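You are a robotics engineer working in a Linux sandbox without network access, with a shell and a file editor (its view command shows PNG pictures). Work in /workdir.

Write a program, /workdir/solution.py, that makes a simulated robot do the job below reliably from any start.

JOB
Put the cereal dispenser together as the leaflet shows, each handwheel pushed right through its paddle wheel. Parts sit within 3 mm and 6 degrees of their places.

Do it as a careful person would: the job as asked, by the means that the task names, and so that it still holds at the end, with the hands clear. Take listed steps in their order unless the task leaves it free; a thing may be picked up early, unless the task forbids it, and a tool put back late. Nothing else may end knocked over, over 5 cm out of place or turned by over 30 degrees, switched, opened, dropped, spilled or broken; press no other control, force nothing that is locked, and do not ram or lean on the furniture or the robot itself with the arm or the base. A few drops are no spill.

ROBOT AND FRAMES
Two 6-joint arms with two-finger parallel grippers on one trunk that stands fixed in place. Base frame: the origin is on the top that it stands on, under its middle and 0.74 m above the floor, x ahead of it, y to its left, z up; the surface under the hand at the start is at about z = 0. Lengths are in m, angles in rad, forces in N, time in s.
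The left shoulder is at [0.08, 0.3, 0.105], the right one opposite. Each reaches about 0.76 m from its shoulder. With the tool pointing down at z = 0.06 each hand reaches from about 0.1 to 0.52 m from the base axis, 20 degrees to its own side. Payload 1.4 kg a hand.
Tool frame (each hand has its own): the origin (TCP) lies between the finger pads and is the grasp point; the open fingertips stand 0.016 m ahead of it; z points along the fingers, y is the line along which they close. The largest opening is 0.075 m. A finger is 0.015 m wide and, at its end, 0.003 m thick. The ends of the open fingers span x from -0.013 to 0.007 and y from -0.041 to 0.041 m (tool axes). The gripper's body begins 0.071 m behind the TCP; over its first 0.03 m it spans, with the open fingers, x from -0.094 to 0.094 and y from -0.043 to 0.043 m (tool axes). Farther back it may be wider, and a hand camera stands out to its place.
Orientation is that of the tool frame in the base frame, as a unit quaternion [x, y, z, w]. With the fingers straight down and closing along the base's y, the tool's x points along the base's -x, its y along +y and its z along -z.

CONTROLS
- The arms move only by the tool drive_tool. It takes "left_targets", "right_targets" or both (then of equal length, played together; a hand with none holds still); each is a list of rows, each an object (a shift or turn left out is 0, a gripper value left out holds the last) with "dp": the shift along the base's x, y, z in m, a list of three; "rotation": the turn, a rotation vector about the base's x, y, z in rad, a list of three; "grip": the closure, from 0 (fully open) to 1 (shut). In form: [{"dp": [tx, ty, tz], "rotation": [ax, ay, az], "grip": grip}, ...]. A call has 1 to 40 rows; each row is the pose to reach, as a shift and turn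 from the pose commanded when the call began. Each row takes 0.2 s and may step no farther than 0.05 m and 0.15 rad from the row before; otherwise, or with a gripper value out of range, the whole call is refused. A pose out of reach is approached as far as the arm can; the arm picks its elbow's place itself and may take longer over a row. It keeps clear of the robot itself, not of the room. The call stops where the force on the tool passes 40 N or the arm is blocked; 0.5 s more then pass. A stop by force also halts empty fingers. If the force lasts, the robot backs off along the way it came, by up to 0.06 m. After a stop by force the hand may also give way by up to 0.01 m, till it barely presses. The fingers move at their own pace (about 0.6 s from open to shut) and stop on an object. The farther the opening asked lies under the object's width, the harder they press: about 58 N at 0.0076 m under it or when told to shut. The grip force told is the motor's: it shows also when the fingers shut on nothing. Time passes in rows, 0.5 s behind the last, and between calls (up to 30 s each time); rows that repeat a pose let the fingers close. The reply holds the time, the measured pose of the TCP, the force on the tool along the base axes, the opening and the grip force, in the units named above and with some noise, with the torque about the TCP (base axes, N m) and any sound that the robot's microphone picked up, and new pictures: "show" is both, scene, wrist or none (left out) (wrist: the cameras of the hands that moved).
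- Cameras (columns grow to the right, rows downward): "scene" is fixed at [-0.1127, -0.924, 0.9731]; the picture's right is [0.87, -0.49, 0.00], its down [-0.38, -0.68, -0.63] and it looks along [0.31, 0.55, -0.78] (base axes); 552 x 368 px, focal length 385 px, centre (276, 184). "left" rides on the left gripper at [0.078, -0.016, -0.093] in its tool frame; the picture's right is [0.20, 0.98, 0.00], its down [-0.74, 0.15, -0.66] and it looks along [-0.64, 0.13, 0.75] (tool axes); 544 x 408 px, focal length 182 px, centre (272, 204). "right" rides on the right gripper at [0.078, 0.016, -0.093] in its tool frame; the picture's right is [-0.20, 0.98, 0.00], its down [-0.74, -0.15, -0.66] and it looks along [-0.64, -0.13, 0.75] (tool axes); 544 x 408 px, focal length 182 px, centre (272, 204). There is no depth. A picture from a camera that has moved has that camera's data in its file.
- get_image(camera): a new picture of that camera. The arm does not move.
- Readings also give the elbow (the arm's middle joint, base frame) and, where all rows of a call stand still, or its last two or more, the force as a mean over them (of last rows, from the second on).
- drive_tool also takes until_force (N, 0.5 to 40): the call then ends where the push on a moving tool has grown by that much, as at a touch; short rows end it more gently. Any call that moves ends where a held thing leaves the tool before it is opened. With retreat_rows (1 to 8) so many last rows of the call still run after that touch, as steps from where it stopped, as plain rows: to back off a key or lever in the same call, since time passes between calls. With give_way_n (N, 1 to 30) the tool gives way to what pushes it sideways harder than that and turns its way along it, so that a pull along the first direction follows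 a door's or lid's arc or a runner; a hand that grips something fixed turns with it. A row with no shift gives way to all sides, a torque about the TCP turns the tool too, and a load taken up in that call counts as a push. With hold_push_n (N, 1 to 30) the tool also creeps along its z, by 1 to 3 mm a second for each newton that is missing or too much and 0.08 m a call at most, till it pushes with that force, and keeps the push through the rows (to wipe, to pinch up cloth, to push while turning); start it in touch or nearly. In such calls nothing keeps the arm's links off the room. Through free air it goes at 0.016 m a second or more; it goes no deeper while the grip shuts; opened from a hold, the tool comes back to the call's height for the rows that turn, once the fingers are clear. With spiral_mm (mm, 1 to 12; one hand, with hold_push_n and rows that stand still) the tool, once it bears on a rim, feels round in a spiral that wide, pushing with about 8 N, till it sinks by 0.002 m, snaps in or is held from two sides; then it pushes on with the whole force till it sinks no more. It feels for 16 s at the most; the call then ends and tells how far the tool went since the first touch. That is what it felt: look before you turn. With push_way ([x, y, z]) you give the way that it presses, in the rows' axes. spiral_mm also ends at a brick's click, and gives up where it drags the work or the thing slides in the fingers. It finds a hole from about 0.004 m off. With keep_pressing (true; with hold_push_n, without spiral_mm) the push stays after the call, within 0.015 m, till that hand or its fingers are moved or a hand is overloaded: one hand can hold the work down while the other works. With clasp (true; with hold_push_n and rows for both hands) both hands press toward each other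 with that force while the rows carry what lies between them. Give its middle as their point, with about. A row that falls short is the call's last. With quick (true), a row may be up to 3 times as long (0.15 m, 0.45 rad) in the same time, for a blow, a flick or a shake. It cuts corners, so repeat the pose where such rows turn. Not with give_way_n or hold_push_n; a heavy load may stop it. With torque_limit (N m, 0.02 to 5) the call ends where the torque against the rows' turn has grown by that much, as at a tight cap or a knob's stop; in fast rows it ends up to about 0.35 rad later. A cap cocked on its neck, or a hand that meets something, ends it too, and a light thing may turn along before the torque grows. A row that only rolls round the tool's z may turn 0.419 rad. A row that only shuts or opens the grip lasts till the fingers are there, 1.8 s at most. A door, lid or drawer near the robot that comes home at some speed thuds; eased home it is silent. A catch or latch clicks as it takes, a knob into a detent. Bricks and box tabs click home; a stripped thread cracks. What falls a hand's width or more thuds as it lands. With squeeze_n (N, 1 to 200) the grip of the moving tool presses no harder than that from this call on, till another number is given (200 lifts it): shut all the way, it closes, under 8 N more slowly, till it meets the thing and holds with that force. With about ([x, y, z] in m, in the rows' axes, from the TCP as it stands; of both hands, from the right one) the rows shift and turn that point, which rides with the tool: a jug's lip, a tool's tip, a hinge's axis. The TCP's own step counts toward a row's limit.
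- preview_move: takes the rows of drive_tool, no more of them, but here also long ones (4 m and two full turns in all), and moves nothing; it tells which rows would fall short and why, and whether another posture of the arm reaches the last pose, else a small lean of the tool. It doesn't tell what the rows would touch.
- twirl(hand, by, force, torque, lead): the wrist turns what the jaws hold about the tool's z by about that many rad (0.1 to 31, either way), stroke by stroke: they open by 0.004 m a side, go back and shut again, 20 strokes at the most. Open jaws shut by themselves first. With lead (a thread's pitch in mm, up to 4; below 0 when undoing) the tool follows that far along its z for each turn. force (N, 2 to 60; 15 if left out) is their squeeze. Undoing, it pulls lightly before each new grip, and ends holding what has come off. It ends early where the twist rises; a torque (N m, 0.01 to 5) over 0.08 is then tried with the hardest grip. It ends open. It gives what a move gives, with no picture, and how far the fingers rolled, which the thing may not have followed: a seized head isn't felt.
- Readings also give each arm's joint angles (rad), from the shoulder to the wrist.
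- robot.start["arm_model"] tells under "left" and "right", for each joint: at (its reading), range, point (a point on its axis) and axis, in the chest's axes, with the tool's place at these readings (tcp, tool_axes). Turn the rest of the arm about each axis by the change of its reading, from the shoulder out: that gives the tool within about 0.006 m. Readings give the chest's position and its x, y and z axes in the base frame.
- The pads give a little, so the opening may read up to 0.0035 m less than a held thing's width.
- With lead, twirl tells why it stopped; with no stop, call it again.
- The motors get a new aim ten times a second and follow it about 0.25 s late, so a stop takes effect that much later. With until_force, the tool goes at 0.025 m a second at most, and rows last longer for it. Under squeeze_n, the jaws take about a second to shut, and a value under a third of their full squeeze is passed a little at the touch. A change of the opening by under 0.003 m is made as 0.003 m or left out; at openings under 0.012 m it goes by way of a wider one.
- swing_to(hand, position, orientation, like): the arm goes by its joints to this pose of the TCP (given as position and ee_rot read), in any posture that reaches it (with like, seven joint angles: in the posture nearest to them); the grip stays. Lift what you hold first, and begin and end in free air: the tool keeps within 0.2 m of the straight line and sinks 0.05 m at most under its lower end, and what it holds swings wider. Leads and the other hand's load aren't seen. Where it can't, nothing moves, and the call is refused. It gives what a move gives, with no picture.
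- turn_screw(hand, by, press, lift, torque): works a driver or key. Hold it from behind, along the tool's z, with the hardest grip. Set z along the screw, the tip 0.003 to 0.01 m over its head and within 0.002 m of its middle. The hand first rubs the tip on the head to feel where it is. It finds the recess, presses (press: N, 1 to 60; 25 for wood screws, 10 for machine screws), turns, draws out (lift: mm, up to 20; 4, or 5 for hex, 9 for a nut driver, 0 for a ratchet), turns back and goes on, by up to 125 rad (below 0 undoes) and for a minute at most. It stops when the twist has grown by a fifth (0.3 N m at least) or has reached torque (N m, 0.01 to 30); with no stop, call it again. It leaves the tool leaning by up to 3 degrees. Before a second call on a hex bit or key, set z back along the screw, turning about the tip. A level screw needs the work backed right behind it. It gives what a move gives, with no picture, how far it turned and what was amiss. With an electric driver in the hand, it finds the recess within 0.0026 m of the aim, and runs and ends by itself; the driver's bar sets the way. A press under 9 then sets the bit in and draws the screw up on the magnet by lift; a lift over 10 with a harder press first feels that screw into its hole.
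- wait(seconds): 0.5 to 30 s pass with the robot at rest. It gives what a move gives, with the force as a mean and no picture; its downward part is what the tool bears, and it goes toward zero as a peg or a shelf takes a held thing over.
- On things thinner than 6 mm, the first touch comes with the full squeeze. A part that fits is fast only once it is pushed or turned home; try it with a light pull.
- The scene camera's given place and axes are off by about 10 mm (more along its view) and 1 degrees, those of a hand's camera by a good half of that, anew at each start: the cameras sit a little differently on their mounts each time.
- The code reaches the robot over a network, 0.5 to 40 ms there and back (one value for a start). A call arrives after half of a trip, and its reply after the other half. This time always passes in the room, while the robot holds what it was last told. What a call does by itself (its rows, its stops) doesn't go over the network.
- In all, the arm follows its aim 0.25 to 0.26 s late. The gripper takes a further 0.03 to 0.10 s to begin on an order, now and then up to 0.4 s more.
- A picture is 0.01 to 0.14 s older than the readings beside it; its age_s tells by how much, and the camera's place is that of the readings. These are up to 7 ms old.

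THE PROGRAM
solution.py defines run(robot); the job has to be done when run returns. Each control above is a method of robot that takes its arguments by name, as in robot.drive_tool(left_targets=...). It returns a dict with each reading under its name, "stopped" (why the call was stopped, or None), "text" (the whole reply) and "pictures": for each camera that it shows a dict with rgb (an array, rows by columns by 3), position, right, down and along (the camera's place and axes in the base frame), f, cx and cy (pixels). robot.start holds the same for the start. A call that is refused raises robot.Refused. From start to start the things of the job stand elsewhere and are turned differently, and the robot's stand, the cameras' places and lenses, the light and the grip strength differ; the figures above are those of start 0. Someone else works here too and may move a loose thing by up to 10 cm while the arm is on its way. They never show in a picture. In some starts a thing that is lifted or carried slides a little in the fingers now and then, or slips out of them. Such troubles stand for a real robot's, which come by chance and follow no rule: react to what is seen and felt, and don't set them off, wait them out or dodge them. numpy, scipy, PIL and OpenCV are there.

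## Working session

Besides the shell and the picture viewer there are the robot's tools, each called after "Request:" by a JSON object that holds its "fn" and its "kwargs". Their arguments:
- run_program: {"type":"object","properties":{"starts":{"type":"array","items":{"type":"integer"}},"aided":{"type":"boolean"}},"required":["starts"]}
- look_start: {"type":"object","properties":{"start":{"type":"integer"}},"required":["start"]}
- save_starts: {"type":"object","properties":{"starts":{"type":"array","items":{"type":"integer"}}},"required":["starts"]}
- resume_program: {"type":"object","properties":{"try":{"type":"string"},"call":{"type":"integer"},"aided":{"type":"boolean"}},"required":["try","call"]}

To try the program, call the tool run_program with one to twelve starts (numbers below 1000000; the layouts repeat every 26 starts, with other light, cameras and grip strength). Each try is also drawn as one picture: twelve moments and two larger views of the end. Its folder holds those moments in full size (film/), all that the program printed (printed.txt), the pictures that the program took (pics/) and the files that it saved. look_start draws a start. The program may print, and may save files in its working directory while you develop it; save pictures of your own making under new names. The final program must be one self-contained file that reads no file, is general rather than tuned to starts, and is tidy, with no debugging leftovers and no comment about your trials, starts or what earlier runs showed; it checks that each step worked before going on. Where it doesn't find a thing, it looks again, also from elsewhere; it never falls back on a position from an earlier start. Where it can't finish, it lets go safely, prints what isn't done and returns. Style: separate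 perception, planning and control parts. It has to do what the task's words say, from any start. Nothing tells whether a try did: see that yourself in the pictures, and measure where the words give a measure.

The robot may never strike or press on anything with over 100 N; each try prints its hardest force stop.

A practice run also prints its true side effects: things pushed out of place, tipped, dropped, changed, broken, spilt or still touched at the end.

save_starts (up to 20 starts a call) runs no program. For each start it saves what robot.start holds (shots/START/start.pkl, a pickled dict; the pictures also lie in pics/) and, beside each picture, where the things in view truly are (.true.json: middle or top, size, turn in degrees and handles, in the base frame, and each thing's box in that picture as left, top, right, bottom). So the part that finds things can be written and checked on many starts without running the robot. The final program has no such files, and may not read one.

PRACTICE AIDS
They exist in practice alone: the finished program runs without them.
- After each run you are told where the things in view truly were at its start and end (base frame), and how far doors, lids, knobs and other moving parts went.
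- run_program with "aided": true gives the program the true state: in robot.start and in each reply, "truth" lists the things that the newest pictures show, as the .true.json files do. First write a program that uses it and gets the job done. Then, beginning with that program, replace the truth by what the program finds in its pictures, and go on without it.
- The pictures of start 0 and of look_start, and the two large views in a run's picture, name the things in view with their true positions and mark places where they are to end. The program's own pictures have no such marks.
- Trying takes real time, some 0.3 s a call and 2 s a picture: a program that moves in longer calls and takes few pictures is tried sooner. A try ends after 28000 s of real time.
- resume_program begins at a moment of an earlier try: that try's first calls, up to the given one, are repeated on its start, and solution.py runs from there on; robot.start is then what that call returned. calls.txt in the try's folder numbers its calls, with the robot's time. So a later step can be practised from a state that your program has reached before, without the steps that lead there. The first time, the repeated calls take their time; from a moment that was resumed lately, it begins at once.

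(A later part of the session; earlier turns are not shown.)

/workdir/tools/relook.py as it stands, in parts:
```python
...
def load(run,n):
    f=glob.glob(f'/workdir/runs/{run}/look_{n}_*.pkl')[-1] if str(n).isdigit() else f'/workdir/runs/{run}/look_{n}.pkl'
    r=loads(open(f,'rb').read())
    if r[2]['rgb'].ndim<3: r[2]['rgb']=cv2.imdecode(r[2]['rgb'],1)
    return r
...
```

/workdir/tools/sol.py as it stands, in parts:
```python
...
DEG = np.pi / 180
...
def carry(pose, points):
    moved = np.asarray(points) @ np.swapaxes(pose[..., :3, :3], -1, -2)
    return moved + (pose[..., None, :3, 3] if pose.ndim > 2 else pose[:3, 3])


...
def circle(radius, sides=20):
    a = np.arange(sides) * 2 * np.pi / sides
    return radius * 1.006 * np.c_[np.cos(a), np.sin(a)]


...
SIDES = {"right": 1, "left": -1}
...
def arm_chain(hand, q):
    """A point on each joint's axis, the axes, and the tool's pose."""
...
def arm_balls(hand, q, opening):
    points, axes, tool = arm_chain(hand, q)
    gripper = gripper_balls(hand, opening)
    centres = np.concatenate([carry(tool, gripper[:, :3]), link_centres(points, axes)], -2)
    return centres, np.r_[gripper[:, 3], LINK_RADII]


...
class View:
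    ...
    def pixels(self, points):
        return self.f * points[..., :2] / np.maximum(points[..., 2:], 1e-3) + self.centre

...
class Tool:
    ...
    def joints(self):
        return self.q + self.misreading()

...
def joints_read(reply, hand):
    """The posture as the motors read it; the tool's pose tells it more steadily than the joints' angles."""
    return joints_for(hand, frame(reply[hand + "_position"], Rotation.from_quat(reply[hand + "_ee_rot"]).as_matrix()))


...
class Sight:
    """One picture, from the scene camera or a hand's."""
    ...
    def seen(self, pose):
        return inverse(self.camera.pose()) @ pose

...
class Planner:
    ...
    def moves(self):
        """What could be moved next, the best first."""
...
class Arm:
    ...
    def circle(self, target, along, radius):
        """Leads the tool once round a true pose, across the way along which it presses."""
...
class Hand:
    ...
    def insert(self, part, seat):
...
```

```bash
cd /workdir; cat src/g_sight.py; cat src/c_arm.py
```

```text
# ======================================================================================
# Perception: following and finding the parts in a picture
# ======================================================================================

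TABLE_LOW, TABLE_HIGH = np.array([-0.06, -0.95]), np.array([0.6, 0.47])
LEAFLET_X, LEAFLET_Y = 0.47, -0.25
FIT_FLOOR, FINGER_FLOOR = spread(0.2, 0.12), spread(0.5, 1.0)
STRAYS = {"held": [spread((3, 0.5, 3), (1.5, 5, 1.5)), spread((7, 1, 7), (4, 14, 4))],
          "lying": [spread((3, 3, 0.3), (0.3, 0.3, 3)), spread((10, 10, 0.3), (0.3, 0.3, 10))],
          "seated": [spread(2, 3), spread(6, 8)]}
ENOUGH_SUPPORT = {"haze": 0.3, "steel": 0.33}


def open_table(spots):
    """Whether places on the table are clear of the robot's trunk and of where the leaflet stands."""
    behind = (spots[..., 0] > LEAFLET_X) & (spots[..., 1] > LEAFLET_Y)
    return np.all((spots > TABLE_LOW) & (spots < TABLE_HIGH), -1) & (norm(spots) > 0.07) & ~behind


def convincing(fit, strictness=1.0):
    enough = ENOUGH_SUPPORT.get(fit.shape.colour, 0.33) * strictness
    return fit.size >= 14 and fit.support >= enough


class Sight:
    """One picture, from the scene camera or a hand's."""

    def __init__(self, world, name, picture):
        self.world, self.name, self.view, self.camera = world, name, View(picture), world.cameras[name]
        self.tool = world.tools.get(name)
        self.fits = {}

    def seen(self, pose):
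        return inverse(self.camera.pose()) @ pose

    def calibrate_mount(self):
        """Learns from the fingers' outline how the camera sits on its gripper; it is least sure along its view."""
        believed, fingers = self.camera.local, finger_shape(self.name, self.tool.opening)
        held = [Screen(part.kind.shape, self.seen(part.pose())) for part in self.world.known() if part.parent is self.tool]
        deviation = np.sqrt(np.diag(self.world.belief.covariance)[self.camera.slots][2])
        tries = []
        for depth in (0, -1.8, 1.8) if deviation > 3 * MM else (0,):
            self.camera.local = believed @ frame(depth * deviation * UP)
            twists = self.tool.twists() - adjoint(self.camera.local) @ self.camera.twists()
            doubt = self.world.belief.doubt(twists, FINGER_FLOOR)
            tries.append((Fit(self.view, fingers, inverse(self.camera.local), doubt, held), self.camera.local, twists))
        fit, local, twists = max(tries, key=lambda entry: entry[0].evidence)
        self.camera.local = local if convincing(fit, 1.3) else believed
        if convincing(fit, 1.3):
            self.world.belief.learn(twists, fit, FINGER_FLOOR)
        return fit

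    def mask_robot(self, cell=4):
        view, balls = self.view, []
        for hand, tool in self.world.tools.items():
            centres, radii = arm_balls(hand, tool.joints(), tool.opening)
            balls += list(np.c_[centres, radii + 9 * MM][-len(LINK_RADII) if hand == self.name else 0:])
            balls += [np.r_[arm_chain(hand, tool.joints())[0][1], 0.075], np.r_[arm_root(hand) - 0.06 * UP, 0.055]]
        centres, radii = carry(self.seen(at()), np.array(balls)[:, :3]), np.array(balls)[:, 3]
        rays = unit(view.rays(np.mgrid[0:view.size[0]:cell, 0:view.size[1]:cell].T + cell / 2)).astype(np.float32)
        along = rays @ centres.T.astype(np.float32)
        touched = (along > 0) & (along ** 2 > norm(centres) ** 2 - radii ** 2) & (norm(centres) > 1.05 * radii)
        depths = np.where(touched, along * rays[..., 2:], 9.0).min(-1).astype(np.float32)
        depths = cv2.resize(depths, view.size, interpolation=cv2.INTER_NEAREST)
        if self.tool:
            gripper = np.zeros(depths.shape, np.uint8)
            view.paint(gripper, carry(inverse(self.camera.local), finger_shape(self.name, self.tool.opening).triangles), 1)
            depths[cv2.dilate(gripper, np.ones((3, 3), np.uint8)) > 0] = 0
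        view.cover_with(depths)

    def in_view(self, part):
        """Roughly how many pixels across the part looks, or 0 if it is out of the picture."""
        middle = carry(self.seen(part.pose()), part.kind.middle)
        slack = np.arcsin(min(part.kind.radius / norm(middle), 1))
        inside = np.all(np.arctan2(np.abs(middle[:2]), middle[2]) < np.arctan(self.view.size / 2 / self.view.f) + slack)
        return 2 * self.view.f * slack * inside

    def screens(self, part):
        mine = carry(self.seen(part.pose()), part.kind.middle)
        found = []
        for other in self.world.known():
            pose = self.seen(other.pose())
            middle = carry(pose, other.kind.middle)
            gap = norm(unit(middle) - unit(mine)) - other.kind.radius / norm(middle) - part.kind.radius / norm(mine)
            if other is not part and not other.kind.shape.clear and gap < 0.1:
                found.append(Screen(other.kind.shape, pose))
        return found

    def errors(self, part):
        """The twist of a part against the camera for each of the belief's errors."""
        return part.twists() - adjoint(inverse(self.seen(part.pose()))) @ self.camera.twists()

    def fit(self, part, stray=np.zeros(6), aligned=False):
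        doubt = self.world.belief.doubt(self.errors(part), FIT_FLOOR) + part.looseness(stray)
        return Fit(self.view, part.kind.shape, self.seen(part.pose()), doubt, self.screens(part), aligned)

    def learn(self, part, fit):
        self.world.belief.learn(self.errors(part), fit, FIT_FLOOR)
        self.fits[part], part.misses = fit, 0
        part.sightings += 1
        part.credit += fit.evidence
        if part.name == "chute" and part.parent is None:
            self.check_holes(part)

    def check_holes(self, chute):
        """A chute looks alike from all four sides but for the holes in two of its walls."""
        pose = self.seen(chute.pose())
        screens = [Screen(chute.kind.shape, pose)] + self.screens(chute)
        for k, turn in enumerate(turns(rot_z, 4)):
            for face in (25.8, 29.1):
                spots = carry(pose @ turn, np.array([(x, face, HOLE_Z) for x in (0, -10, 10)]) * MM)
                pixels = self.view.pixels(np.r_[spots, carry(pose @ turn, np.array([(0, face, HOLE_Z + 10)]) * MM)])
                area = abs(np.linalg.det(pixels[2:] - pixels[0]))
                if area > 25 and self.view.shows(spots).all() and not any(screen.hides(spots).any() for screen in screens):
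                    shades = self.view.sample(self.view.logs, pixels[:3])
                    contrast = min(norm(shades[0] - shades[1]), norm(shades[0] - shades[2]))
                    chute.holes_seen += (-1) ** k * (ramp(contrast, 0.04, 0.2) - 0.4) * min(area / 100, 2)
        if chute.holes_seen < 0:
            chute.turn_axes(ACROSS)
            chute.holes_seen *= -1

    def follow(self, part, watched):
        """Corrects the belief by where the part shows. A watched one, or one that fits badly, may have moved."""
        fit = self.fit(part)
        plain = fit.size > 40 and fit.contour.share_seen > 0.45
        if watched or (plain and not convincing(fit, 1.15)):
            for stray in STRAYS["held" if part.held() else "lying" if part.parent is None else "seated"]:
                moved = self.fit(part, stray)
                if convincing(moved, 1.15) and moved.evidence > max(fit.evidence, 0) * 1.12 + 3:
                    part.loosen(stray)
                    fit = self.fit(part)
        if convincing(fit):
            self.learn(part, fit)
        elif plain:
            part.misses += 1
            part.credit -= 0.2 * fit.size
        return fit

    def unexplained(self, colour, part):
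        """The pixels of this colour that belong to neither the robot nor another known part."""
        taken = (self.view.cover < 0.25).astype(np.uint8)
        for other in self.world.known():
            if other is not part and other in self.fits and (other.kind is part.kind or not other.kind.shape.clear):
                self.view.paint(taken, carry(self.seen(other.pose()), other.kind.shape.triangles), 1)
        taken = cv2.dilate(taken, np.ones((5, 5), np.uint8))
        return (self.view.colours[colour] > 0.5) & (taken == 0) & (self.view.cover > 8)

    def on_table(self, pixels, height):
        pose = self.camera.pose()
        rays = self.view.rays(pixels) @ pose[:3, :3].T
        return pose[:3, 3] + rays * ((height - pose[2, 3]) / np.minimum(rays[..., 2:], -1e-3))

    def seeds(self, part, colour, height):
        """Places at that height over the table where a patch of the colour shows."""
        mask = self.unexplained(colour, part)
        spots = self.on_table(np.c_[columns, rows], height)[:, :2]
        mask[rows, columns] = open_table(spots)
        scale = lambda spot: self.view.f / carry(self.seen(at()), spot)[..., 2].clip(0.05)
        if colour == "haze":
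            grid = np.mgrid[0.08:0.57:0.045, -0.8:0.35:0.045, height:1:9].reshape(3, -1).T
            grid = grid[self.view.shows(carry(self.seen(at()), grid)) & (scale(grid) > 270) & open_table(grid[:, :2])]
            pixels = self.view.pixels(carry(self.seen(at()), grid))
            if not len(grid):
                return []
            filled = self.view.sample(cv2.blur(mask.astype(np.float32), (21, 21)), pixels)
            return [grid[k] for k in np.argsort(-filled)[:24] if filled[k] > 0.25]
        _, _, stats, centres = cv2.connectedComponentsWithStats(mask.astype(np.uint8))
        spots = self.on_table(centres[1:], height)
        areas = stats[1:, cv2.CC_STAT_AREA] / scale(spots) ** 2
        fitting = (areas > 1e-4) & (areas < 6 * part.kind.radius ** 2) & (stats[1:, cv2.CC_STAT_AREA] > 15)
        return [spots[k] for k in np.argsort(-areas) if fitting[k]][:6]

    def guesses(self, part, lies):
        """Poses in which the part might lie by the patches of its colour, the likeliest first."""
        kind, ranked = part.kind, []
        step = np.clip(0.012 / kind.radius, 6 * DEG, 20 * DEG)
        for lie in lies:
            spun = lie @ kind.symmetries @ inverse(lie)
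            period = 2 * np.pi / np.sum(spun[:, 2, 2] > 0.999)
            for colour, mark in kind.marks:
                mark = carry(lie, mark)
                for seed in self.seeds(part, colour, mark[2]):
                    distance = carry(self.seen(at()), seed)[2]
                    shifts = shift_grid(np.clip(self.view.f * min(0.5 * kind.radius, 0.03) / distance, 5, 40), 9)
                    best = (0.0, None)
                    for yaw in np.arange(0, period - 1e-6, step):
                        pose = frame(seed - rot_z(yaw) @ mark, rot_z(yaw)) @ lie
                        contour = Contour(self.view, kind.shape, self.seen(pose), [], 50)
                        if contour.share_seen > 0.3 and len(contour.points) > 10:
                            scores = contour.likeness(shifts) / np.sqrt(contour.length.sum())
                            if scores.max() > best[0]:
                                pixel = self.view.pixels(carry(self.seen(at()), seed)) + shifts[scores.argmax()]
                                best = (scores.max(), shifted(pose, self.on_table(pixel, mark[2]) - seed))
                    if best[1] is not None:
                        ranked.append(best)
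        return [pose for _, pose in sorted(ranked, key=lambda guess: -guess[0])]

    def find(self, part, lies):
        """Looks all over the picture for a part that is not where it was believed to be."""
        best, before = None, (part.parent, part.local, part.known, part.misses, self.world.belief.covariance.copy())
        others = [other for other in self.world.known() if other is not part and not other.held() and not other.misses]
        for guess in self.guesses(part, lies)[:2 + len(lies)]:
            part.lay(guess, 8, 6)
            if not any(part.overlaps(other) or other.overlaps(part) for other in others):
                fit = self.fit(part, aligned=True)
                likely = convincing(fit, 1.2) and fit.contour.share_seen > 0.3
                if likely and open_table((self.camera.pose() @ fit.pose)[:2, 3]) and (best is None or fit.evidence > best[0].evidence):
                    best = (fit, guess)
        part.parent, part.local, part.known, part.misses, self.world.belief.covariance = before
        if best:
            part.lay(best[1], 100, 30)
            part.sightings = part.credit = part.holes_seen = 0
            self.learn(part, best[0])
        return best is not None


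class Eyes:
    """Takes pictures and keeps the belief about the parts up to date."""

    def __init__(self, robot, world):
        self.robot, self.world, self.views = robot, world, {}

    def would_show(self, hand, tool, parts):
        """How much of these parts' edges a hand's camera would see, past what it holds, from a tool pose."""
        mount = self.world.cameras[hand].local
        held = [Screen(p.kind.shape, inverse(mount) @ p.local) for p in self.world.known()
                if p.parent is self.world.tools[hand] and not p.kind.shape.clear]
        return sum(Contour(self.views[hand], p.kind.shape, inverse(tool @ mount) @ p.pose(), held, 40).length.sum() for p in parts)

    def look(self, camera, watched=()):
        return self.study(camera, self.robot.get_image(camera=camera)["pictures"][camera], watched)

    def study(self, camera, picture, watched=()):
        sight = Sight(self.world, camera, picture)
        if sight.tool:
            sight.calibrate_mount()
        sight.mask_robot()
        self.views[camera] = sight.view
        faint = lambda part: part.kind.shape.colour in ENOUGH_SUPPORT
        for part in sorted(self.world.known(), key=lambda part: (part in watched, faint(part), -sight.in_view(part))):
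            if sight.in_view(part) > 15 and (sight.tool or not part.kind.shape.clear):
                sight.follow(part, part in watched)
        absent = set()
        for part in sorted(self.world.parts, key=lambda part: (faint(part), not part.known)):
            if any(other.parent is part for other in sight.fits):
                part.misses = 0
            astray = part.known and part.misses and part.parent is None and part not in sight.fits
            if (astray or not part.known) and (sight.tool or not part.kind.shape.clear):
                if part.kind in absent or not sight.find(part, part.kind.lies if part.fallen else part.kind.lies[:1]):
                    absent.add(part.kind)
                    part.known &= part.misses < 2
        return sight


# ======================================================================================
# The arms' geometry
# ======================================================================================

SIDES = {"right": 1, "left": -1}
LOWER = np.array([-2.583, -1.535, 0.035, -1.535, 0.035, -2.059])
UPPER = np.array([3.019, 2.059, 3.054, 1.535, 3.106, 2.059])
UPPER_ARM, FOREARM, WRIST_DROP = 0.264, np.array([0.245, 0.0, 0.06]), 0.074
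WRIST_TO_TOOL = np.array([-0.044, 0.0, -0.1662])
FINGERS_DOWN = np.diag([-1.0, 1.0, -1.0])
WIDEST = 0.075

FINGER_BALLS = np.array([  # x, distance outside the pad, z, radius
    (3.5, 1.5, 13.5, 2.5), (-3, 1.5, 13.5, 2.5), (-9, 2, 8, 3), (3, 2.5, 3, 3.5), (-16, 3, -2, 4),
    (1, 4.5, -12, 5.5), (-25, 4.5, -12, 5.5), (-2, 8, -29, 9), (-21, 8, -29, 9), (-40, 8, -31, 9),
    (-6, 12, -54, 13), (-32, 12, -54, 13), (-58, 12, -56, 13), (-82, 12, -67, 13)]) * MM
BODY_BALLS = np.array(  # x, y toward the camera's side, z, radius
    [(x, y, -84, 16) for x in (-8, -44, -80) for y in (-33, 0, 33)]
    + [(-44, 0, -115, 33), (-44, 0, -145, 33), (5, 5, -121, 11), (32, 9, -116, 11), (58, 13, -110, 11),
       (87, 17, -103, 22)]) * MM
LINK_RADII = np.array([38, 36, 36, 44, 36, 34, 34, 34, 38, 40, 36]) * MM
FINGER_COUNT = 2 * len(FINGER_BALLS)


def arm_root(hand):
    return np.array([0.06, -0.3 * SIDES[hand], 0.105])


def arm_chain(hand, q):
    """A point on each joint's axis, the axes, and the tool's pose."""
    s, q = SIDES[hand], np.moveaxis(q, -1, 0)
    turn = rot_z(s * q[0])
    shoulder = arm_root(hand) + 0.02 * turn[..., 0]
    elbow = shoulder + UPPER_ARM * (turn @ rot_y(q[1]))[..., 2]
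    wrist = elbow + turn @ rot_y(q[1] + q[2] - np.pi / 2) @ FOREARM
    pitched = turn @ rot_y(q[1] + q[2] + q[3] - np.pi)
    knuckle = wrist - WRIST_DROP * pitched[..., 2]
    rolled = pitched @ rot_x(-s * (q[4] - np.pi / 2)) @ rot_z(-s * q[5])
    points = np.stack([shoulder - 0.02 * turn[..., 0], shoulder, elbow, wrist, knuckle, knuckle], -2)
    axes = np.stack([s * turn[..., 2]] + 3 * [turn[..., 1]] + [-s * pitched[..., 0], -s * rolled[..., 2]], -2)
    return points, axes, frame(knuckle + rolled @ WRIST_TO_TOOL, rolled @ FINGERS_DOWN)


def tool_pose(hand, q):
    return arm_chain(hand, q)[2]


def jacobian(hand, q, pose):
    """The twist of a pose that rides on the tool, in its own axes, for a turn of each joint."""
    points, axes, _ = arm_chain(hand, q)
    return np.r_[(np.cross(axes, pose[:3, 3] - points) @ pose[:3, :3]).T, (axes @ pose[:3, :3]).T]


def joints_for(hand, pose):
    """Joint angles for a tool pose, with the elbow up; the elbow is straight beyond the arm's length."""
    s, rolled = SIDES[hand], pose[..., :3, :3] @ FINGERS_DOWN
    x, y, z = np.moveaxis(pose[..., :3, 3] - rolled @ WRIST_TO_TOOL - arm_root(hand), -1, 0)
    heading = np.arctan2(y, x)
    local = rot_z(-heading) @ rolled
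    lean = np.arcsin(np.clip(-local[..., 1, 2], -1, 1))
    pitch, roll = np.arctan2(local[..., 0, 2], local[..., 2, 2]), np.arctan2(local[..., 1, 0], local[..., 1, 1])
    out, up = np.hypot(x, y) - 0.02 + WRIST_DROP * np.sin(pitch), z + WRIST_DROP * np.cos(pitch)
    forearm = norm(FOREARM)
    cosine = np.clip((out ** 2 + up ** 2 - UPPER_ARM ** 2 - forearm ** 2) / (2 * UPPER_ARM * forearm), -1, 1)
    bend = np.arccos(cosine)
    shoulder = np.arctan2(out, up) - np.arctan2(forearm * np.sin(bend), UPPER_ARM + forearm * cosine)
    elbow = bend + np.arctan2(FOREARM[2], FOREARM[0])
    return np.stack([s * heading, shoulder, elbow, pitch + np.pi - shoulder - elbow, np.pi / 2 - s * lean, -s * roll], -1)


def joint_room(q):
    """How far the joints are from their stops, the elbow from being straight and the wrist from locking."""
    stops = np.minimum(q - LOWER, UPPER - q).min(-1)
    forearm = q[..., 1] + q[..., 2]
    knuckle = (0.02 + UPPER_ARM * np.sin(q[..., 1]) + FOREARM[0] * np.sin(forearm) - FOREARM[2] * np.cos(forearm)
               + WRIST_DROP * np.sin(forearm + q[..., 3]))
    return np.min([stops, (q[..., 2] - 0.5) / 2, (1.2 - np.abs(q[..., 4] - np.pi / 2)) / 2, 3.5 * (knuckle - 0.04)], 0)


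def gripper_balls(hand, opening):
    """Balls (x, y, z, radius) that fill the fingers, then the gripper's body and camera."""
    finger = FINGER_BALLS + [0, opening / 2, 0, 0]
    return np.concatenate([finger, finger * [1, -1, 1, 1], BODY_BALLS * [1, SIDES[hand], 1, 1]])


def link_centres(points, axes):
    """Centres of the balls that fill the upper arm, the forearm and the wrist."""
    shoulder, elbow, wrist, knuckle = (points[..., k, :] for k in (1, 2, 3, 4))
    across = unit(np.cross(wrist - elbow, axes[..., 2, :]))
    crook = elbow + 0.23 * (wrist - elbow) + 0.055 * across
    ahead = np.cross(axes[..., 3, :], unit(wrist - knuckle))
    centres = [shoulder + share * (elbow - shoulder) for share in (0.3, 0.53, 0.76, 1.0)]
    centres += [crook + share * (wrist - crook) for share in (0.0, 0.25, 0.5, 0.75, 1.0)]
    return np.stack(centres + [knuckle, knuckle + 0.06 * ahead], -2)


def arm_balls(hand, q, opening):
    points, axes, tool = arm_chain(hand, q)
    gripper = gripper_balls(hand, opening)
    centres = np.concatenate([carry(tool, gripper[:, :3]), link_centres(points, axes)], -2)
    return centres, np.r_[gripper[:, 3], LINK_RADII]
```

```bash
cd /workdir; X=zzz W=260 N=40 tools/lg 022 0 400 | head -0; grep -n -E "TEXT|TROUBLE|MOVE" runs/022_start1/log.txt | cut -c1-330 | sed 's/  */ /g'; ls runs/022_start1/cp_*
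```

```text
2:234 0 MOVE green handwheel right 3.2 [ 0.12 -0.06] [-53. 14. 110. 54. 89. -56.] [ 75. 1. 126. 52. 90. 8.] plan 4s
19:254 509 MOVE green handwheel left 1.3 seat [ 83. 30. 87. 53. 85. -29.] [ 71. 30. 71. 33. 75. -95.] plan 0s
27:265 543 TEXT None left hand out of reach, approached as far as the arm can: row 16 (row 16: the arm would meet the other arm; short by 0.01 m and 0.017 rad) | the right forearm leant on something, up to 8 N
28:265 543 TROUBLE the left arm stopped: out of reach T [-152.1 -122.7 42. ] yaw 56 tilt 90 z [0.022, 0.061] bel [ 95. 66. 216.] st [0.255, -0.199]
33:268 543 MOVE green handwheel left 2.6 seat [ 80. 10. 74. 55. 88. -87.] [ 72. 30. 71. 34. 75. -94.] plan 0s
34:269 544 TEXT None left hand out of reach, approached as far as the arm can: row 1 (row 1: the arm would meet the other arm; short by 0.021 m and 0.017 rad) | the right forearm leant on something, up to 8 N
35:269 544 TROUBLE the left arm stopped: out of reach T [-54.3 -55.2 253. ] yaw 1 tilt 95 z [0.225, 0.28] bel [ 0. 1. -2.] st [0.255, -0.199]
40:272 544 MOVE green handwheel left 4.2 seat [ 80. 10. 74. 54. 88. -87.] [ 72. 30. 70. 35. 76. -94.] plan 0s
41:273 546 TEXT None left hand out of reach, approached as far as the arm can: row 1 (row 1: the arm would meet the other arm; short by 0.02 m and 0.017 rad) | the right forearm leant on something, up to 5 N
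42:273 546 TROUBLE the left arm stopped: out of reach T [-54.3 -55.2 252. ] yaw 1 tilt 95 z [0.224, 0.279] bel [-0. 1. -1.] st [0.255, -0.199]
47:276 546 MOVE green handwheel left 3.3 [ 0.1 -0.06] [ 80. 10. 74. 54. 88. -87.] [83. 30. 86. 53. 88. -6.] plan 1s
48:277 551 TEXT None left hand out of reach, approached as far as the arm can: row 15 (row 15: the arm would meet the other arm; short by 0.014 m and 0.035 rad) | the left forearm leant on something, up to 8 N
49:277 551 TROUBLE the left arm stopped: out of reach T [-53.2 -54.4 251. ] yaw 1 tilt 95 z [0.224, 0.279] bel [-70. -74. -66.] st [0.255, -0.199]
54:280 551 MOVE green handwheel left 3.2 [0.14 0.04] [82. 13. 74. 58. 91. -6.] [ 74. 11. 113. 46. 86. -15.] plan 1s
64:290 565 MOVE green handwheel left 2.0 seat [ 77. 2. 124. 33. 86. -10.] [ 67. 31. 70. 36. 62. -99.] plan 0s
110:325 654 MOVE hopper right 1.5 seat [ 49. 12. 102. 25. 122. 32.] [ 43. -30. 99. 64. 113. 22.] plan 0s
166:366 742 MOVE hopper right 2.8 seat [ 13. 0. 115. 20. 116. 25.] [ 33. -33. 100. 64. 106. 14.] plan 0s
runs/022_start1/cp_234.pkl
runs/022_start1/cp_254.pkl
runs/022_start1/cp_268.pkl
runs/022_start1/cp_272.pkl
runs/022_start1/cp_276.pkl
runs/022_start1/cp_280.pkl
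runs/022_start1/cp_290.pkl
runs/022_start1/cp_325.pkl
runs/022_start1/cp_366.pkl
runs/022_start1/cp_408.pkl
```

```bash
cd /workdir; export OMP_NUM_THREADS=1; cat tools/cp.py; cat tools/relook.py; python3 - <<'E'
import sys,pickle; sys.path.insert(0,'tools')
from sol import *
f=open('runs/022_start1/moves.pkl','rb')
while True:
    try: n,kw,r=pickle.load(f)
    except EOFError: break
    if n in(265,269):
        for h in SIDES:
            q=joints_read(r,h); print(n,h,(q/DEG).round(),r[h+'_elbow'],r[h+'_position'],[ (k,v) for k,v in r.items() if 'joint' in k and h in k]); print(arm_chain(h,q)[0].round(3)[2:5].tolist())
E
```

```text
exec(open('/workdir/tools/dev.py').read())
def cp(run,n):
    job=loads(open(glob.glob(f'/workdir/runs/{run}*/cp_{n}.pkl')[0],'rb').read()); return job,job.world,job.planner
"""relook.py run n[,n..] [scale] [box] : redo looks offline and draw them"""
exec(open('/workdir/tools/dev.py').read())
def load(run,n):
    f=glob.glob(f'/workdir/runs/{run}/look_{n}_*.pkl')[-1] if str(n).isdigit() else f'/workdir/runs/{run}/look_{n}.pkl'
    r=loads(open(f,'rb').read())
    if r[2]['rgb'].ndim<3: r[2]['rgb']=cv2.imdecode(r[2]['rgb'],1)
    return r
def redo(run,n):
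    W,cam,pic,watched,T=load(run,n); tried={}; fol=Sight.follow
    def fol2(s,part,w):
        f=fol(s,part,w); tried[part]=f; return f
    Sight.follow=fol2; s=Eyes(None,W).study(cam,pic,watched); Sight.follow=fol
    tried.update(s.fits); return W,s,tried,watched,T
if __name__=='__main__':
    run=glob.glob('/workdir/runs/%s*'%sys.argv[1])[0].split('/')[-1]; ims=[]
    sc=float(sys.argv[3]) if len(sys.argv)>3 else 1
    box=None if len(sys.argv)<5 else 'fit' if sys.argv[4]=='fit' else [int(v) for v in sys.argv[4].split(',')]
    for n in sys.argv[2].split(','):
        W,s,tried,watched,T=redo(run,n)
        print(n,' '.join('%s%s %.2f/%d'%('' if p in s.fits else '!',short(p),f.support,f.size) for p,f in tried.items() if f.size))
        fs=[f for p,f in tried.items() if box!='fit' or p is watched[0]]
        ims.append(draw(s.view,fs if not os.environ.get('RAW') or box=='fit' else [],sc,box,text=n))
    sheet(ims,int(os.environ.get('COLS',min(len(ims),3 if sc!=1 else 2))))
265 right [-61. -29. 103.  85.  92.  -0.] [0.0089, -0.2072, 0.337] [0.1288, -0.4403, 0.2208] [('right_joint angles', [-1.068, -0.497, 0.0, 1.794, 1.489, 1.614, -0.002])]
[[0.009, -0.207, 0.337], [0.115, -0.399, 0.461], [0.127, -0.422, 0.392]]
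265 left [ 82.   9.  74.  54.  84. -85.] [0.069, 0.238, 0.3649] [0.1514, -0.153, 0.2685] [('left_joint angles', [1.426, 0.164, 0.0, 1.299, 0.944, 1.461, -1.492]), ("left joints allow a turn about the tool's z of", [0.524, -0.524])]
[[0.069, 0.238, 0.365], [0.103, 0.003, 0.452], [0.11, -0.046, 0.397]]
269 right [-61. -29. 103.  85.  93.  -0.] [0.0089, -0.2072, 0.337] [0.1289, -0.4403, 0.2209] [('right_joint angles', [-1.068, -0.497, 0.0, 1.792, 1.489, 1.614, -0.002])]
[[0.009, -0.207, 0.337], [0.115, -0.399, 0.461], [0.127, -0.422, 0.392]]
269 left [ 81.  10.  74.  53.  84. -86.] [0.07, 0.2329, 0.3651] [0.1547, -0.1576, 0.2631] [('left_joint angles', [1.421, 0.182, 0.0, 1.299, 0.93, 1.461, -1.492]), ("left joints allow a turn about the tool's z of", [0.524, -0.524])]
[[0.07, 0.233, 0.365], [0.106, -0.003, 0.447], [0.113, -0.051, 0.392]]
```

```bash
cd /workdir; export OMP_NUM_THREADS=1; ls runs/022_start1/look_26* runs/022_start1/look_27*; cat > /tmp/ov.py <<'E'
import sys
exec(open('/workdir/tools/relook.py').read().split("if __name__")[0])
W,cam,pic,watched,T=load('022_start1',sys.argv[1])
s=Sight(W,cam,pic); S=3
im=cv2.resize(np.ascontiguousarray(pic['rgb']),None,fx=S,fy=S,interpolation=cv2.INTER_CUBIC)
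for h,t in W.tools.items():
    c,r=arm_balls(h,t.joints(),t.opening); c=carry(s.seen(at()),c); px=s.view.pixels(c)
    for p,z,rr in zip(px,c[:,2],r): cv2.circle(im,tuple(int(v*S+1) for v in p),int(rr*s.view.f/z*S),(255,0,0) if h=='left' else (0,255,255),1)
cv2.imwrite('view/a.png',im[:800,:1100,::-1])
E
python3 /tmp/ov.py 268
```

```text
runs/022_start1/look_264_left.pkl
runs/022_start1/look_266_left.pkl
runs/022_start1/look_267_left.pkl
runs/022_start1/look_268_scene.pkl
runs/022_start1/look_270_left.pkl
runs/022_start1/look_271_left.pkl
runs/022_start1/look_272_scene.pkl
runs/022_start1/look_274_left.pkl
runs/022_start1/look_275_left.pkl
runs/022_start1/look_276_scene.pkl
runs/022_start1/look_278_left.pkl
runs/022_start1/look_279_left.pkl
```

View /workdir/view/a.png

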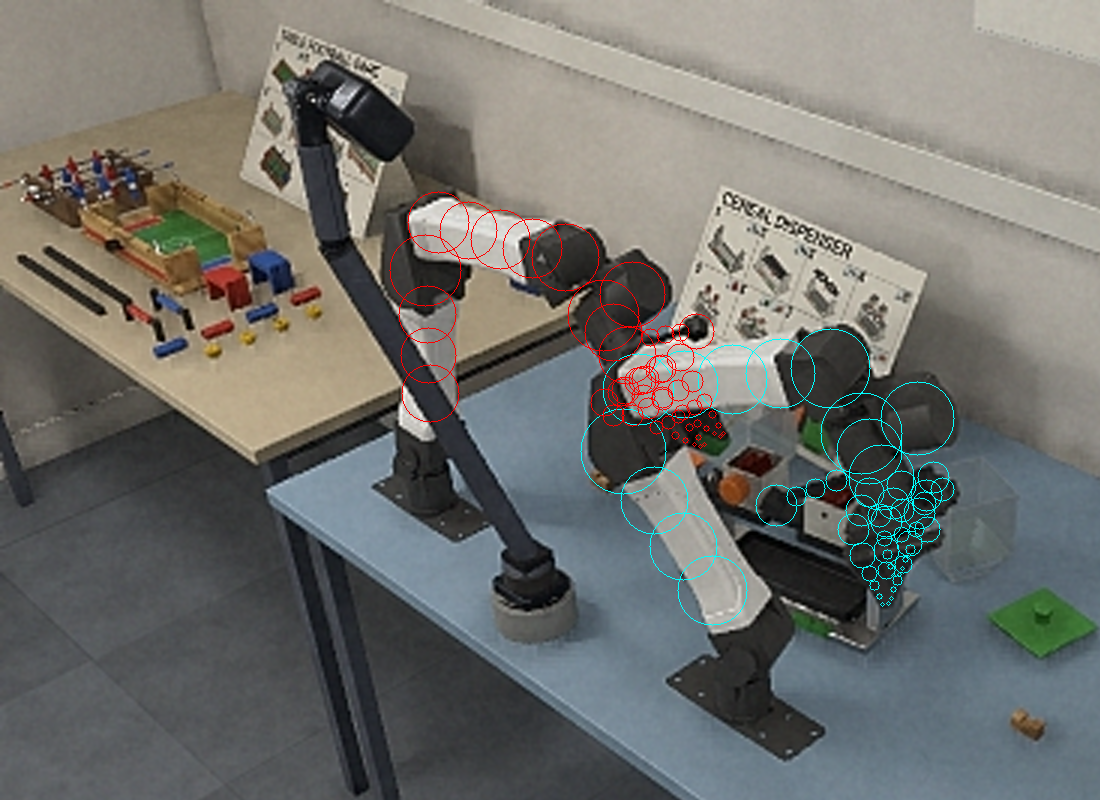

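```bash
cd /workdir; grep -l leant runs/*/log.txt runs/*/calls.txt 2>/dev/null; python3 - <<'E'
import sys,pickle,glob; sys.path.insert(0,'tools')
from sol import *
for fn in sorted(glob.glob('runs/*/moves.pkl')):
    f=open(fn,'rb')
    while True:
        try: n,kw,r=pickle.load(f)
        except EOFError: break
        if 'leant' in r['text']:
            print(fn[5:15],n,list(kw),[l for l in r['text'].split('\n') if 'leant' in l],(joints_read(r,'left')/DEG).round(),(joints_read(r,'right')/DEG).round())
E
cat runs/022_start1/calls.txt | sed -n 263,279p | cut -c1-200
```

```text
runs/022_start1/log.txt
022_start1 265 ['left_targets'] ['the right forearm leant on something, up to 8 N'] [ 82.   9.  74.  54.  84. -85.] [-61. -29. 103.  85.  92.  -0.]
022_start1 269 ['left_targets'] ['the right forearm leant on something, up to 8 N'] [ 81.  10.  74.  53.  84. -86.] [-61. -29. 103.  85.  93.  -0.]
022_start1 273 ['left_targets'] ['the right forearm leant on something, up to 5 N'] [ 81.  10.  74.  53.  84. -86.] [-61. -29. 103.  85.  92.  -0.]
022_start1 277 ['left_targets'] ['the left forearm leant on something, up to 8 N'] [84. 13. 74. 57. 87. -4.] [-61. -28. 103.  85.  92.  -0.]
022_start1 281 ['left_targets'] ['the left forearm leant on something, up to 9 N'] [81. 13. 91. 52. 85. -6.] [-61. -28. 103.  85.  92.  -0.]
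263 538.9 s drive_tool
264 539.0 s get_image
265 543.0 s drive_tool
266 543.0 s get_image
267 543.3 s get_image
268 543.5 s get_image
269 544.5 s drive_tool
270 544.5 s get_image
271 544.8 s get_image
272 545.0 s get_image
273 546.0 s drive_tool
274 546.0 s get_image
275 546.3 s get_image
276 546.5 s get_image
277 551.4 s drive_tool
278 551.4 s get_image
279 551.7 s get_image
```

```bash
cd /workdir; export OMP_NUM_THREADS=1; python3 tools/relook.py 022 375,395,404,408; cat src/e_fit.py | sed -n 1,284p
```

```text
375 !grli 0.25/238 ho 0.51/346
395 !grha 0.05/11 !ch 0.23/113 grli 0.54/165 !pawh 0.08/193 !pawh 0.01/111 !ho 0.28/216 br 0.44/36 ch 0.42/192 st 0.38/14 ho 0.55/346
404 grha 0.63/30 !ch 0.21/144 grli 0.42/172 !pawh 0.03/177 !pawh 0.02/138 ho 0.48/285 br 0.63/59 !ch 0.33/217 !st 0.41/10 ho 0.54/310
408 !ch 0.21/110 !grli 0.29/108 !pawh 0.04/104 ho 0.55/445 ho 0.64/434


# ======================================================================================
# Perception: pictures and the fitting of shapes to their edges
# ======================================================================================

class View:
    """A picture with its lens, how well each pixel matches each of the parts' colours, and its edges."""

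    MARGIN = 64

    def __init__(self, picture):
        self.rgb = np.asarray(picture["rgb"], np.float32)
        self.f, self.centre = picture["f"], np.array([picture["cx"], picture["cy"]]) - 0.5
        self.size = np.array(self.rgb.shape[1::-1])
        axes = np.c_[picture["right"], picture["down"], picture["along"]]
        self.told_pose = frame(picture["position"], Rotation.from_matrix(axes).as_matrix())
        self.image = cv2.GaussianBlur(self.rgb, (0, 0), 0.6)
        self.logs = np.log(cv2.GaussianBlur(self.rgb, (0, 0), 0.9) + 8)
        self.colours = self.match_colours()
        self.cover_with(np.full(self.rgb.shape[:2], 9.0, np.float32))

    def cover_with(self, depths):
        """Takes the depth of the robot in each pixel; its own gripper is at zero."""
        self.cover, self.free = depths, (depths > 0).astype(np.float32)
        self.fields = {}

    def match_colours(self):
        r, g, b = cv2.split(self.logs)
        blue, light = b - r, (r + g + b) / 3
        top = ((blue > 0.15) & (blue < 0.65) & (g > r) & (g < b + 0.03) & (light > 4.2))[::3, ::3]
        top_blue, top_light = (float(np.median(m[::3, ::3][top])) for m in (blue, light)) if top.sum() > 300 else (0.35, 4.9)
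        vivid = ramp(r - np.minimum(g, b), 0.45, 0.75)
        yellowish = ramp((g - b) / np.maximum(r - b, 0.1), 0.2, 0.4)
        neutral = ramp(blue / top_blue, 0.75, 0.45) * ramp(np.maximum(r, g) - b, 0.4, 0.25)
        grey = ramp(np.maximum(np.maximum(r, g), b) - np.minimum(np.minimum(r, g), b), 0.5, 0.35)
        return {"red": vivid * (1 - yellowish),
                "orange": ramp(r - b, 0.7, 1.0) * yellowish,
                "green": ramp(g - np.maximum(r, b), 0.15, 0.35),
                "black": ramp(light - top_light, -0.45, -0.75) * grey,
                "finger": ramp(light - top_light, 0.0, -0.5) * grey,
                "white": neutral * ramp(light - top_light, -0.75, -0.35),
                "steel": neutral,
                "haze": ramp(blue / top_blue, 0.95, 0.7) * ramp(light - top_light, -0.6, -0.3) * grey}

    def field(self, colour):
        """A padded, blurred map of edge directions (as doubled angles) and of the slope of a colour."""
        if "edges" not in self.fields:
            dx, dy = (cv2.Sobel(self.logs, cv2.CV_32F, *d, scale=0.125) for d in ((1, 0), (0, 1)))
            xx, xy, yy = (cv2.transform(m, np.ones((1, 3))) for m in (dx * dx, dx * dy, dy * dy))
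            self.fields["edges"] = [m / (xx + yy + 2.5e-4) * self.free for m in (xx - yy, 2 * xy)]
        if colour not in self.fields:
            slopes = [cv2.Sobel(self.colours[colour], cv2.CV_32F, *d, scale=-0.6) * self.free for d in ((1, 0), (0, 1))]
            stack = cv2.GaussianBlur(cv2.merge(self.fields["edges"] + slopes), (0, 0), 1.4)
            self.fields[colour] = cv2.copyMakeBorder(stack, *[self.MARGIN] * 4, cv2.BORDER_CONSTANT)
        return self.fields[colour]

    def pixels(self, points):
        return self.f * points[..., :2] / np.maximum(points[..., 2:], 1e-3) + self.centre

    def rays(self, pixels):
        slopes = (np.asarray(pixels, float) - self.centre) / self.f
        return np.concatenate([slopes, np.ones_like(slopes[..., :1])], -1)

    @staticmethod
    def sample(image, pixels):
        grid = pixels.astype(np.float32).reshape(len(pixels), -1, 2)
        values = cv2.remap(image, grid, None, cv2.INTER_LINEAR, borderMode=cv2.BORDER_REPLICATE)
        return values if pixels.ndim == 3 else values[:, 0]

    def shows(self, points):
        pixels = self.pixels(points)
        inside = (points[:, 2] > 0.02) & np.all((pixels > 2) & (pixels < self.size - 3), axis=1)
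        columns, rows = np.round(pixels[inside]).astype(int).T
        inside[inside] = points[inside, 2] < self.cover[rows, columns]
        return inside

    def paint(self, image, triangles, value):
        """Fills triangles that are given in the camera's axes."""
        for corners in self.pixels(triangles[triangles[..., 2].min(1) > 0.01]):
            cv2.fillConvexPoly(image, np.round(corners).astype(np.int32), value)


class Screen:
    """Tells which points, in the camera's axes, lie behind a shape."""

    def __init__(self, shape, pose):
        corners = carry(pose, shape.triangles)
        crossed = np.cross(corners[:, [1, 2, 0]], corners[:, [2, 0, 1]])
        volume = np.einsum("ij,ij->i", crossed[:, 0], corners[:, 0])
        facing = volume < -1e-12
        self.weights = (crossed[facing] / volume[facing, None, None]).transpose(1, 2, 0).astype(np.float32)
        self.middle = corners.reshape(-1, 3).mean(0)
        self.radius = norm(corners.reshape(-1, 3) - self.middle).max()

    def hides(self, points, slack=0.7 * MM):
        hidden, distance = np.zeros(len(points), bool), norm(points)
        near = (points @ self.middle / distance) ** 2 > self.middle @ self.middle - self.radius ** 2
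        if near.any() and self.weights.size:
            a, b, c = (points[near] * (1 - slack / distance[near, None])).astype(np.float32) @ self.weights
            hidden[near] = np.any((np.minimum(np.minimum(a, b), c) >= 0) & (a + b + c > 1), axis=1)
        return hidden


class Contour:
    """Points along the edges of a shape that the camera should see, with the edges found near them."""

    SPACING = 3.0

    def __init__(self, view, shape, pose, screens, most=260):
        self.view, self.shape = view, shape
        a, b = carry(pose, shape.edges[:, 0]), carry(pose, shape.edges[:, 1])
        left, right = (shape.edges[:, k] @ pose[:3, :3].T for k in (2, 3))
        facing = np.stack([np.sum(n * (a + b), 1) for n in (left, right)])
        outline = facing.prod(0) < 0
        wanted = (outline | ((facing.min(0) < 0) & ~shape.outline_only)) & (np.maximum(a[:, 2], b[:, 2]) > 0.02)
        ends = [np.clip(view.pixels(p), -150, view.size + 150) for p in (a, b)]
        length = norm(ends[0] - ends[1]) * wanted
        spacing = max(self.SPACING, length.sum() / (2.5 * most))
        steps = np.where(length > 0.25 * spacing, np.maximum(np.round(length / spacing), 1), 0).astype(int)
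        edge = np.repeat(np.arange(len(a)), steps)
        share = (np.arange(len(edge)) - np.repeat(np.cumsum(steps) - steps, steps) + 0.5) / steps[edge]
        points = a[edge] + share[:, None] * (b - a)[edge]
        own = Screen(shape, pose)
        unhidden = ~own.hides(points)
        keep = unhidden & view.shows(points)
        plane = np.cross(a, b)
        plane *= np.where(np.sum(plane * (left + right), 1) < 0, -1, 1)[:, None]
        normals = unit(plane[edge, :2])
        both = left + right
        crest = unit(np.where(outline[:, None], plane, both))
        bevels = shape.bevels[:len(a)]
        rounding = bevels[:, None] * (crest - both / np.maximum(1 + np.sum(left * right, 1), 0.3)[:, None])
        step_out = np.c_[normals, np.zeros(len(edge))] * points[:, 2:] / view.f
        for screen in screens:
            keep[keep] = ~(screen.hides(points[keep]) | screen.hides((points + 2 * step_out)[keep], 3 * MM))
        self.share_seen = keep.sum() / max(unhidden.sum(), 1)
        self.edge, self.points, self.normals = edge[keep], (points + rounding[edge])[keep], normals[keep]
        self.outline, self.share = outline[self.edge], share[keep]
        self.outer = self.outline & ~own.hides((points + 1.5 * step_out)[keep] * 50)
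        vague = (bevels * ~outline)[self.edge] * view.f / self.points[:, 2]
        self.length = np.minimum(length / np.maximum(steps, 1) / self.SPACING, 1.5)[self.edge] / (1 + (vague / 2) ** 2)
        self.pixels = view.pixels(self.points)

    def slopes(self, normals=None):
        """How far each point moves across its edge, in pixels, for a twist in the camera's axes."""
        normals, depth = self.normals if normals is None else normals, self.points[:, 2:]
        along = np.c_[normals, -np.sum(normals * self.points[:, :2], 1) / depth[:, 0]] * self.view.f / depth
        return np.c_[along, np.cross(self.points, along)]

    def likeness(self, shifts):
        """A rough measure of how well the contour suits the picture at each of these shifts."""
        rows = slice(None, None, max(1, len(self.points) // 80))
        field, (nx, ny) = self.view.field(self.shape.colour), self.normals[rows].T
        spots = np.round(self.pixels[rows]).astype(int) + self.view.MARGIN
        index = (spots @ [1, field.shape[1]])[:, None] + shifts @ [1, field.shape[1]]
        wanted = np.c_[nx * nx - ny * ny, 2 * nx * ny, self.normals[rows] * self.outer[rows, None]]
        total = (field.reshape(-1, 4)[index] @ wanted[:, :, None].astype(np.float32))[..., 0].mean(0)
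        return total * self.length.sum()

    def search(self, reach, most=4):
        """Finds the picture's edges near each point, and how well each suits the shape."""
        view, count = self.view, len(self.points)
        offsets = np.arange(-reach - 1.5, reach + 1.6, 0.5)
        grid = self.pixels[:, None] + offsets[:, None] * self.normals[:, None]
        tangent = self.normals[:, None, ::-1] * [1, -1]
        profile = sum(view.sample(view.image, grid + k * tangent) for k in (-1, 0, 1)) / 3
        order = np.arange(count)
        together = (self.edge[:, None] == self.edge) & (np.abs(order[:, None] - order) <= (4 if self.shape.clear else 1))
        pooled = together.sum(1)
        profile = ((together / pooled[:, None]).astype(np.float32) @ profile.reshape(count, -1)).reshape(profile.shape)
        change, third = profile[:, 2:] - profile[:, :-2], np.full(3, 1 / 3, np.float32)
        strength = np.sqrt(np.maximum(2 * change ** 2 @ third - (change @ third) ** 2, 0))
        floor = (0.9 + 0.006 * profile[:, 2:-2] @ third) * (0.4 + 1.3 / np.sqrt(pooled))[:, None]
        mid, before, after = strength[:, 1:-1], strength[:, :-2], strength[:, 2:]
        ratio = mid / floor
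        merit = np.where((mid > before) & (mid >= after), ramp(ratio, 0.6, 1.2) * ratio / (ratio + 1.5), 0)
        place = offsets[2:-2] + 0.25 * (before - after) / np.minimum(before - 2 * mid + after, -1e-6)
        spots, out = grid[:, 2:-2], 1.6 * self.normals[:, None]
        merit *= view.sample(view.free, spots + out) * view.sample(view.free, spots - out)
        colours = np.array(self.shape.edge_colours)[self.edge]
        for colour in set(colours) & set(view.colours):
            rows = colours == colour
            inner, outer = (view.sample(view.colours[colour], (spots + k * out)[rows]) for k in (-1, 1))
            border = self.outer if colour == self.shape.colour else self.outline
            suits = np.where(border[rows, None], inner * (1 - 0.7 * outer), 0.6 * np.maximum(inner, outer))
            least = {"steel": 0.35, "black": 0.3, "haze": 0.7}.get(colour, 0.1)
            merit[rows] *= least + (1 - least) * suits
        best = np.argsort(-merit, 1)[:, :most]
        self.offsets, self.merits = np.take_along_axis(place, best, 1), np.take_along_axis(merit, best, 1)

    def found(self):
        """For each point, the merit of the edge that lies right on it."""
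        return np.max(self.merits * np.exp(-0.5 * (self.offsets / 0.9) ** 2), 1)


def shift_grid(reach, most=12):
    steps = np.unique(np.round(np.linspace(-reach, reach, 2 * int(min(reach / 1.5, most)) + 1))).astype(int)
    return np.stack(np.meshgrid(steps, steps), -1).reshape(-1, 2)


class Fit:
    """Brings a shape's edges onto the picture's.

    The shape is expected at a pose in the camera's axes, and off it by a twist with the covariance
    doubt. That twist is root @ unknowns, the unknowns being standard normal beforehand.
    """

    def __init__(self, view, shape, expected, doubt, screens, aligned=False):
        self.view, self.shape, self.expected, self.screens = view, shape, expected, screens
        self.root = np.linalg.cholesky(doubt)
        self.unknowns, self.information, self.scatter = np.zeros(6), np.eye(6), np.eye(6)
        self.support = self.size = self.evidence = 0.0
        if self.trace():
            self.slide(aligned)
        if self.trace() and self.blur() > 1.2:
            self.explore()
        for reach, widths in ((4, (1.5, 1.0)), (3, (0.8, 0.6, 0.6))):
            if self.trace():
                self.search(reach)
                self.unknowns = self.climb(self.unknowns[None], widths)[0][0]
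        if self.trace():
            self.contour.search(2, 2)
            self.size = self.contour.length.sum()
            self.support = self.contour.found() @ self.contour.length / self.size
            self.evidence = self.size * (self.support - 0.15) - 0.5 * self.unknowns @ self.unknowns

    def likelihood(self):
        """What the picture alone tells of the twist, as an information matrix and vector."""
        back = np.linalg.inv(self.root)
        return back.T @ (self.information - np.eye(6)) @ back, back.T @ self.information @ self.unknowns

    def trace(self):
        self.pose = nudged(self.expected, self.root @ self.unknowns)
        self.contour = Contour(self.view, self.shape, self.pose, self.screens)
        self.twists = adjoint(self.pose) @ self.root
        self.slopes = self.contour.slopes() @ self.twists
        return len(self.slopes) > 5

    def blur(self):
        """How far, in pixels, the edges may still be from where they are traced."""
        return np.percentile(norm(self.slopes @ self.scatter), 80)

    def search(self, reach):
        self.contour.search(reach)
        self.targets = self.contour.offsets + (self.slopes @ self.unknowns)[:, None]

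    def slide(self, aligned):
        """Where the whole contour may lie far off, first finds the shift that suits it."""
        count = len(self.slopes)
        drift = np.array([self.contour.slopes(np.tile(n, (count, 1))).mean(0) for n in np.eye(2)]) @ self.twists
        covariance = drift @ drift.T + 4 * np.eye(2)
        reach = min(3 * np.sqrt(np.linalg.eigvalsh(covariance)[-1]), self.view.MARGIN - 1)
        if reach > 13:
            shifts, weights = shift_grid(3 if aligned else reach, 22), np.linalg.inv(covariance)
            best = shifts[np.argmax(self.contour.likeness(shifts) - 0.5 * np.sum(shifts @ weights * shifts, 1))]
            self.unknowns = drift.T @ weights @ best
            self.scatter = np.linalg.cholesky(np.eye(6) - drift.T @ weights @ drift)

    def weigh(self, tries, width, rows=slice(None)):
        misses = self.targets[rows] - (tries @ self.slopes[rows].T)[..., None]
        return self.contour.merits[rows] * np.exp(-0.5 * (misses / width) ** 2)

    def climb(self, tries, widths):
        for width in widths:
            weights = self.weigh(tries, width)
            weight = weights.max(2) * self.contour.length / max(width, 1.0) ** 2
            targets = self.targets[np.arange(len(self.targets)), weights.argmax(2)]
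            weighted = self.slopes.T * weight[:, None]
            information = weighted @ self.slopes + np.eye(6)
            tries = np.linalg.solve(information, weighted @ targets[..., None])[..., 0]
        self.information = information[0]
        return tries, self.weigh(tries, widths[-1]).max(2) @ self.contour.length - 0.5 * np.sum(tries ** 2, 1)

    def explore(self, draws=500, kept=12):
        blur = self.blur()
        self.search(int(np.clip(2.8 * blur, 4, 30)))
        tries = self.unknowns + np.random.default_rng(0).normal(size=(draws, 6)) @ self.scatter.T
        tries[0] = self.unknowns
        width, rows = float(np.clip(blur / 2.5, 1.2, 4)), slice(None, None, max(1, len(self.slopes) // 70))
        scores = self.weigh(tries, width, rows).max(2) @ self.contour.length[rows]
        scores[0] = np.inf
        tries, scores = self.climb(tries[np.argsort(-scores)[:kept]], np.geomspace(width, 0.8, 6))
        self.unknowns = tries[np.argmax(scores)]
```

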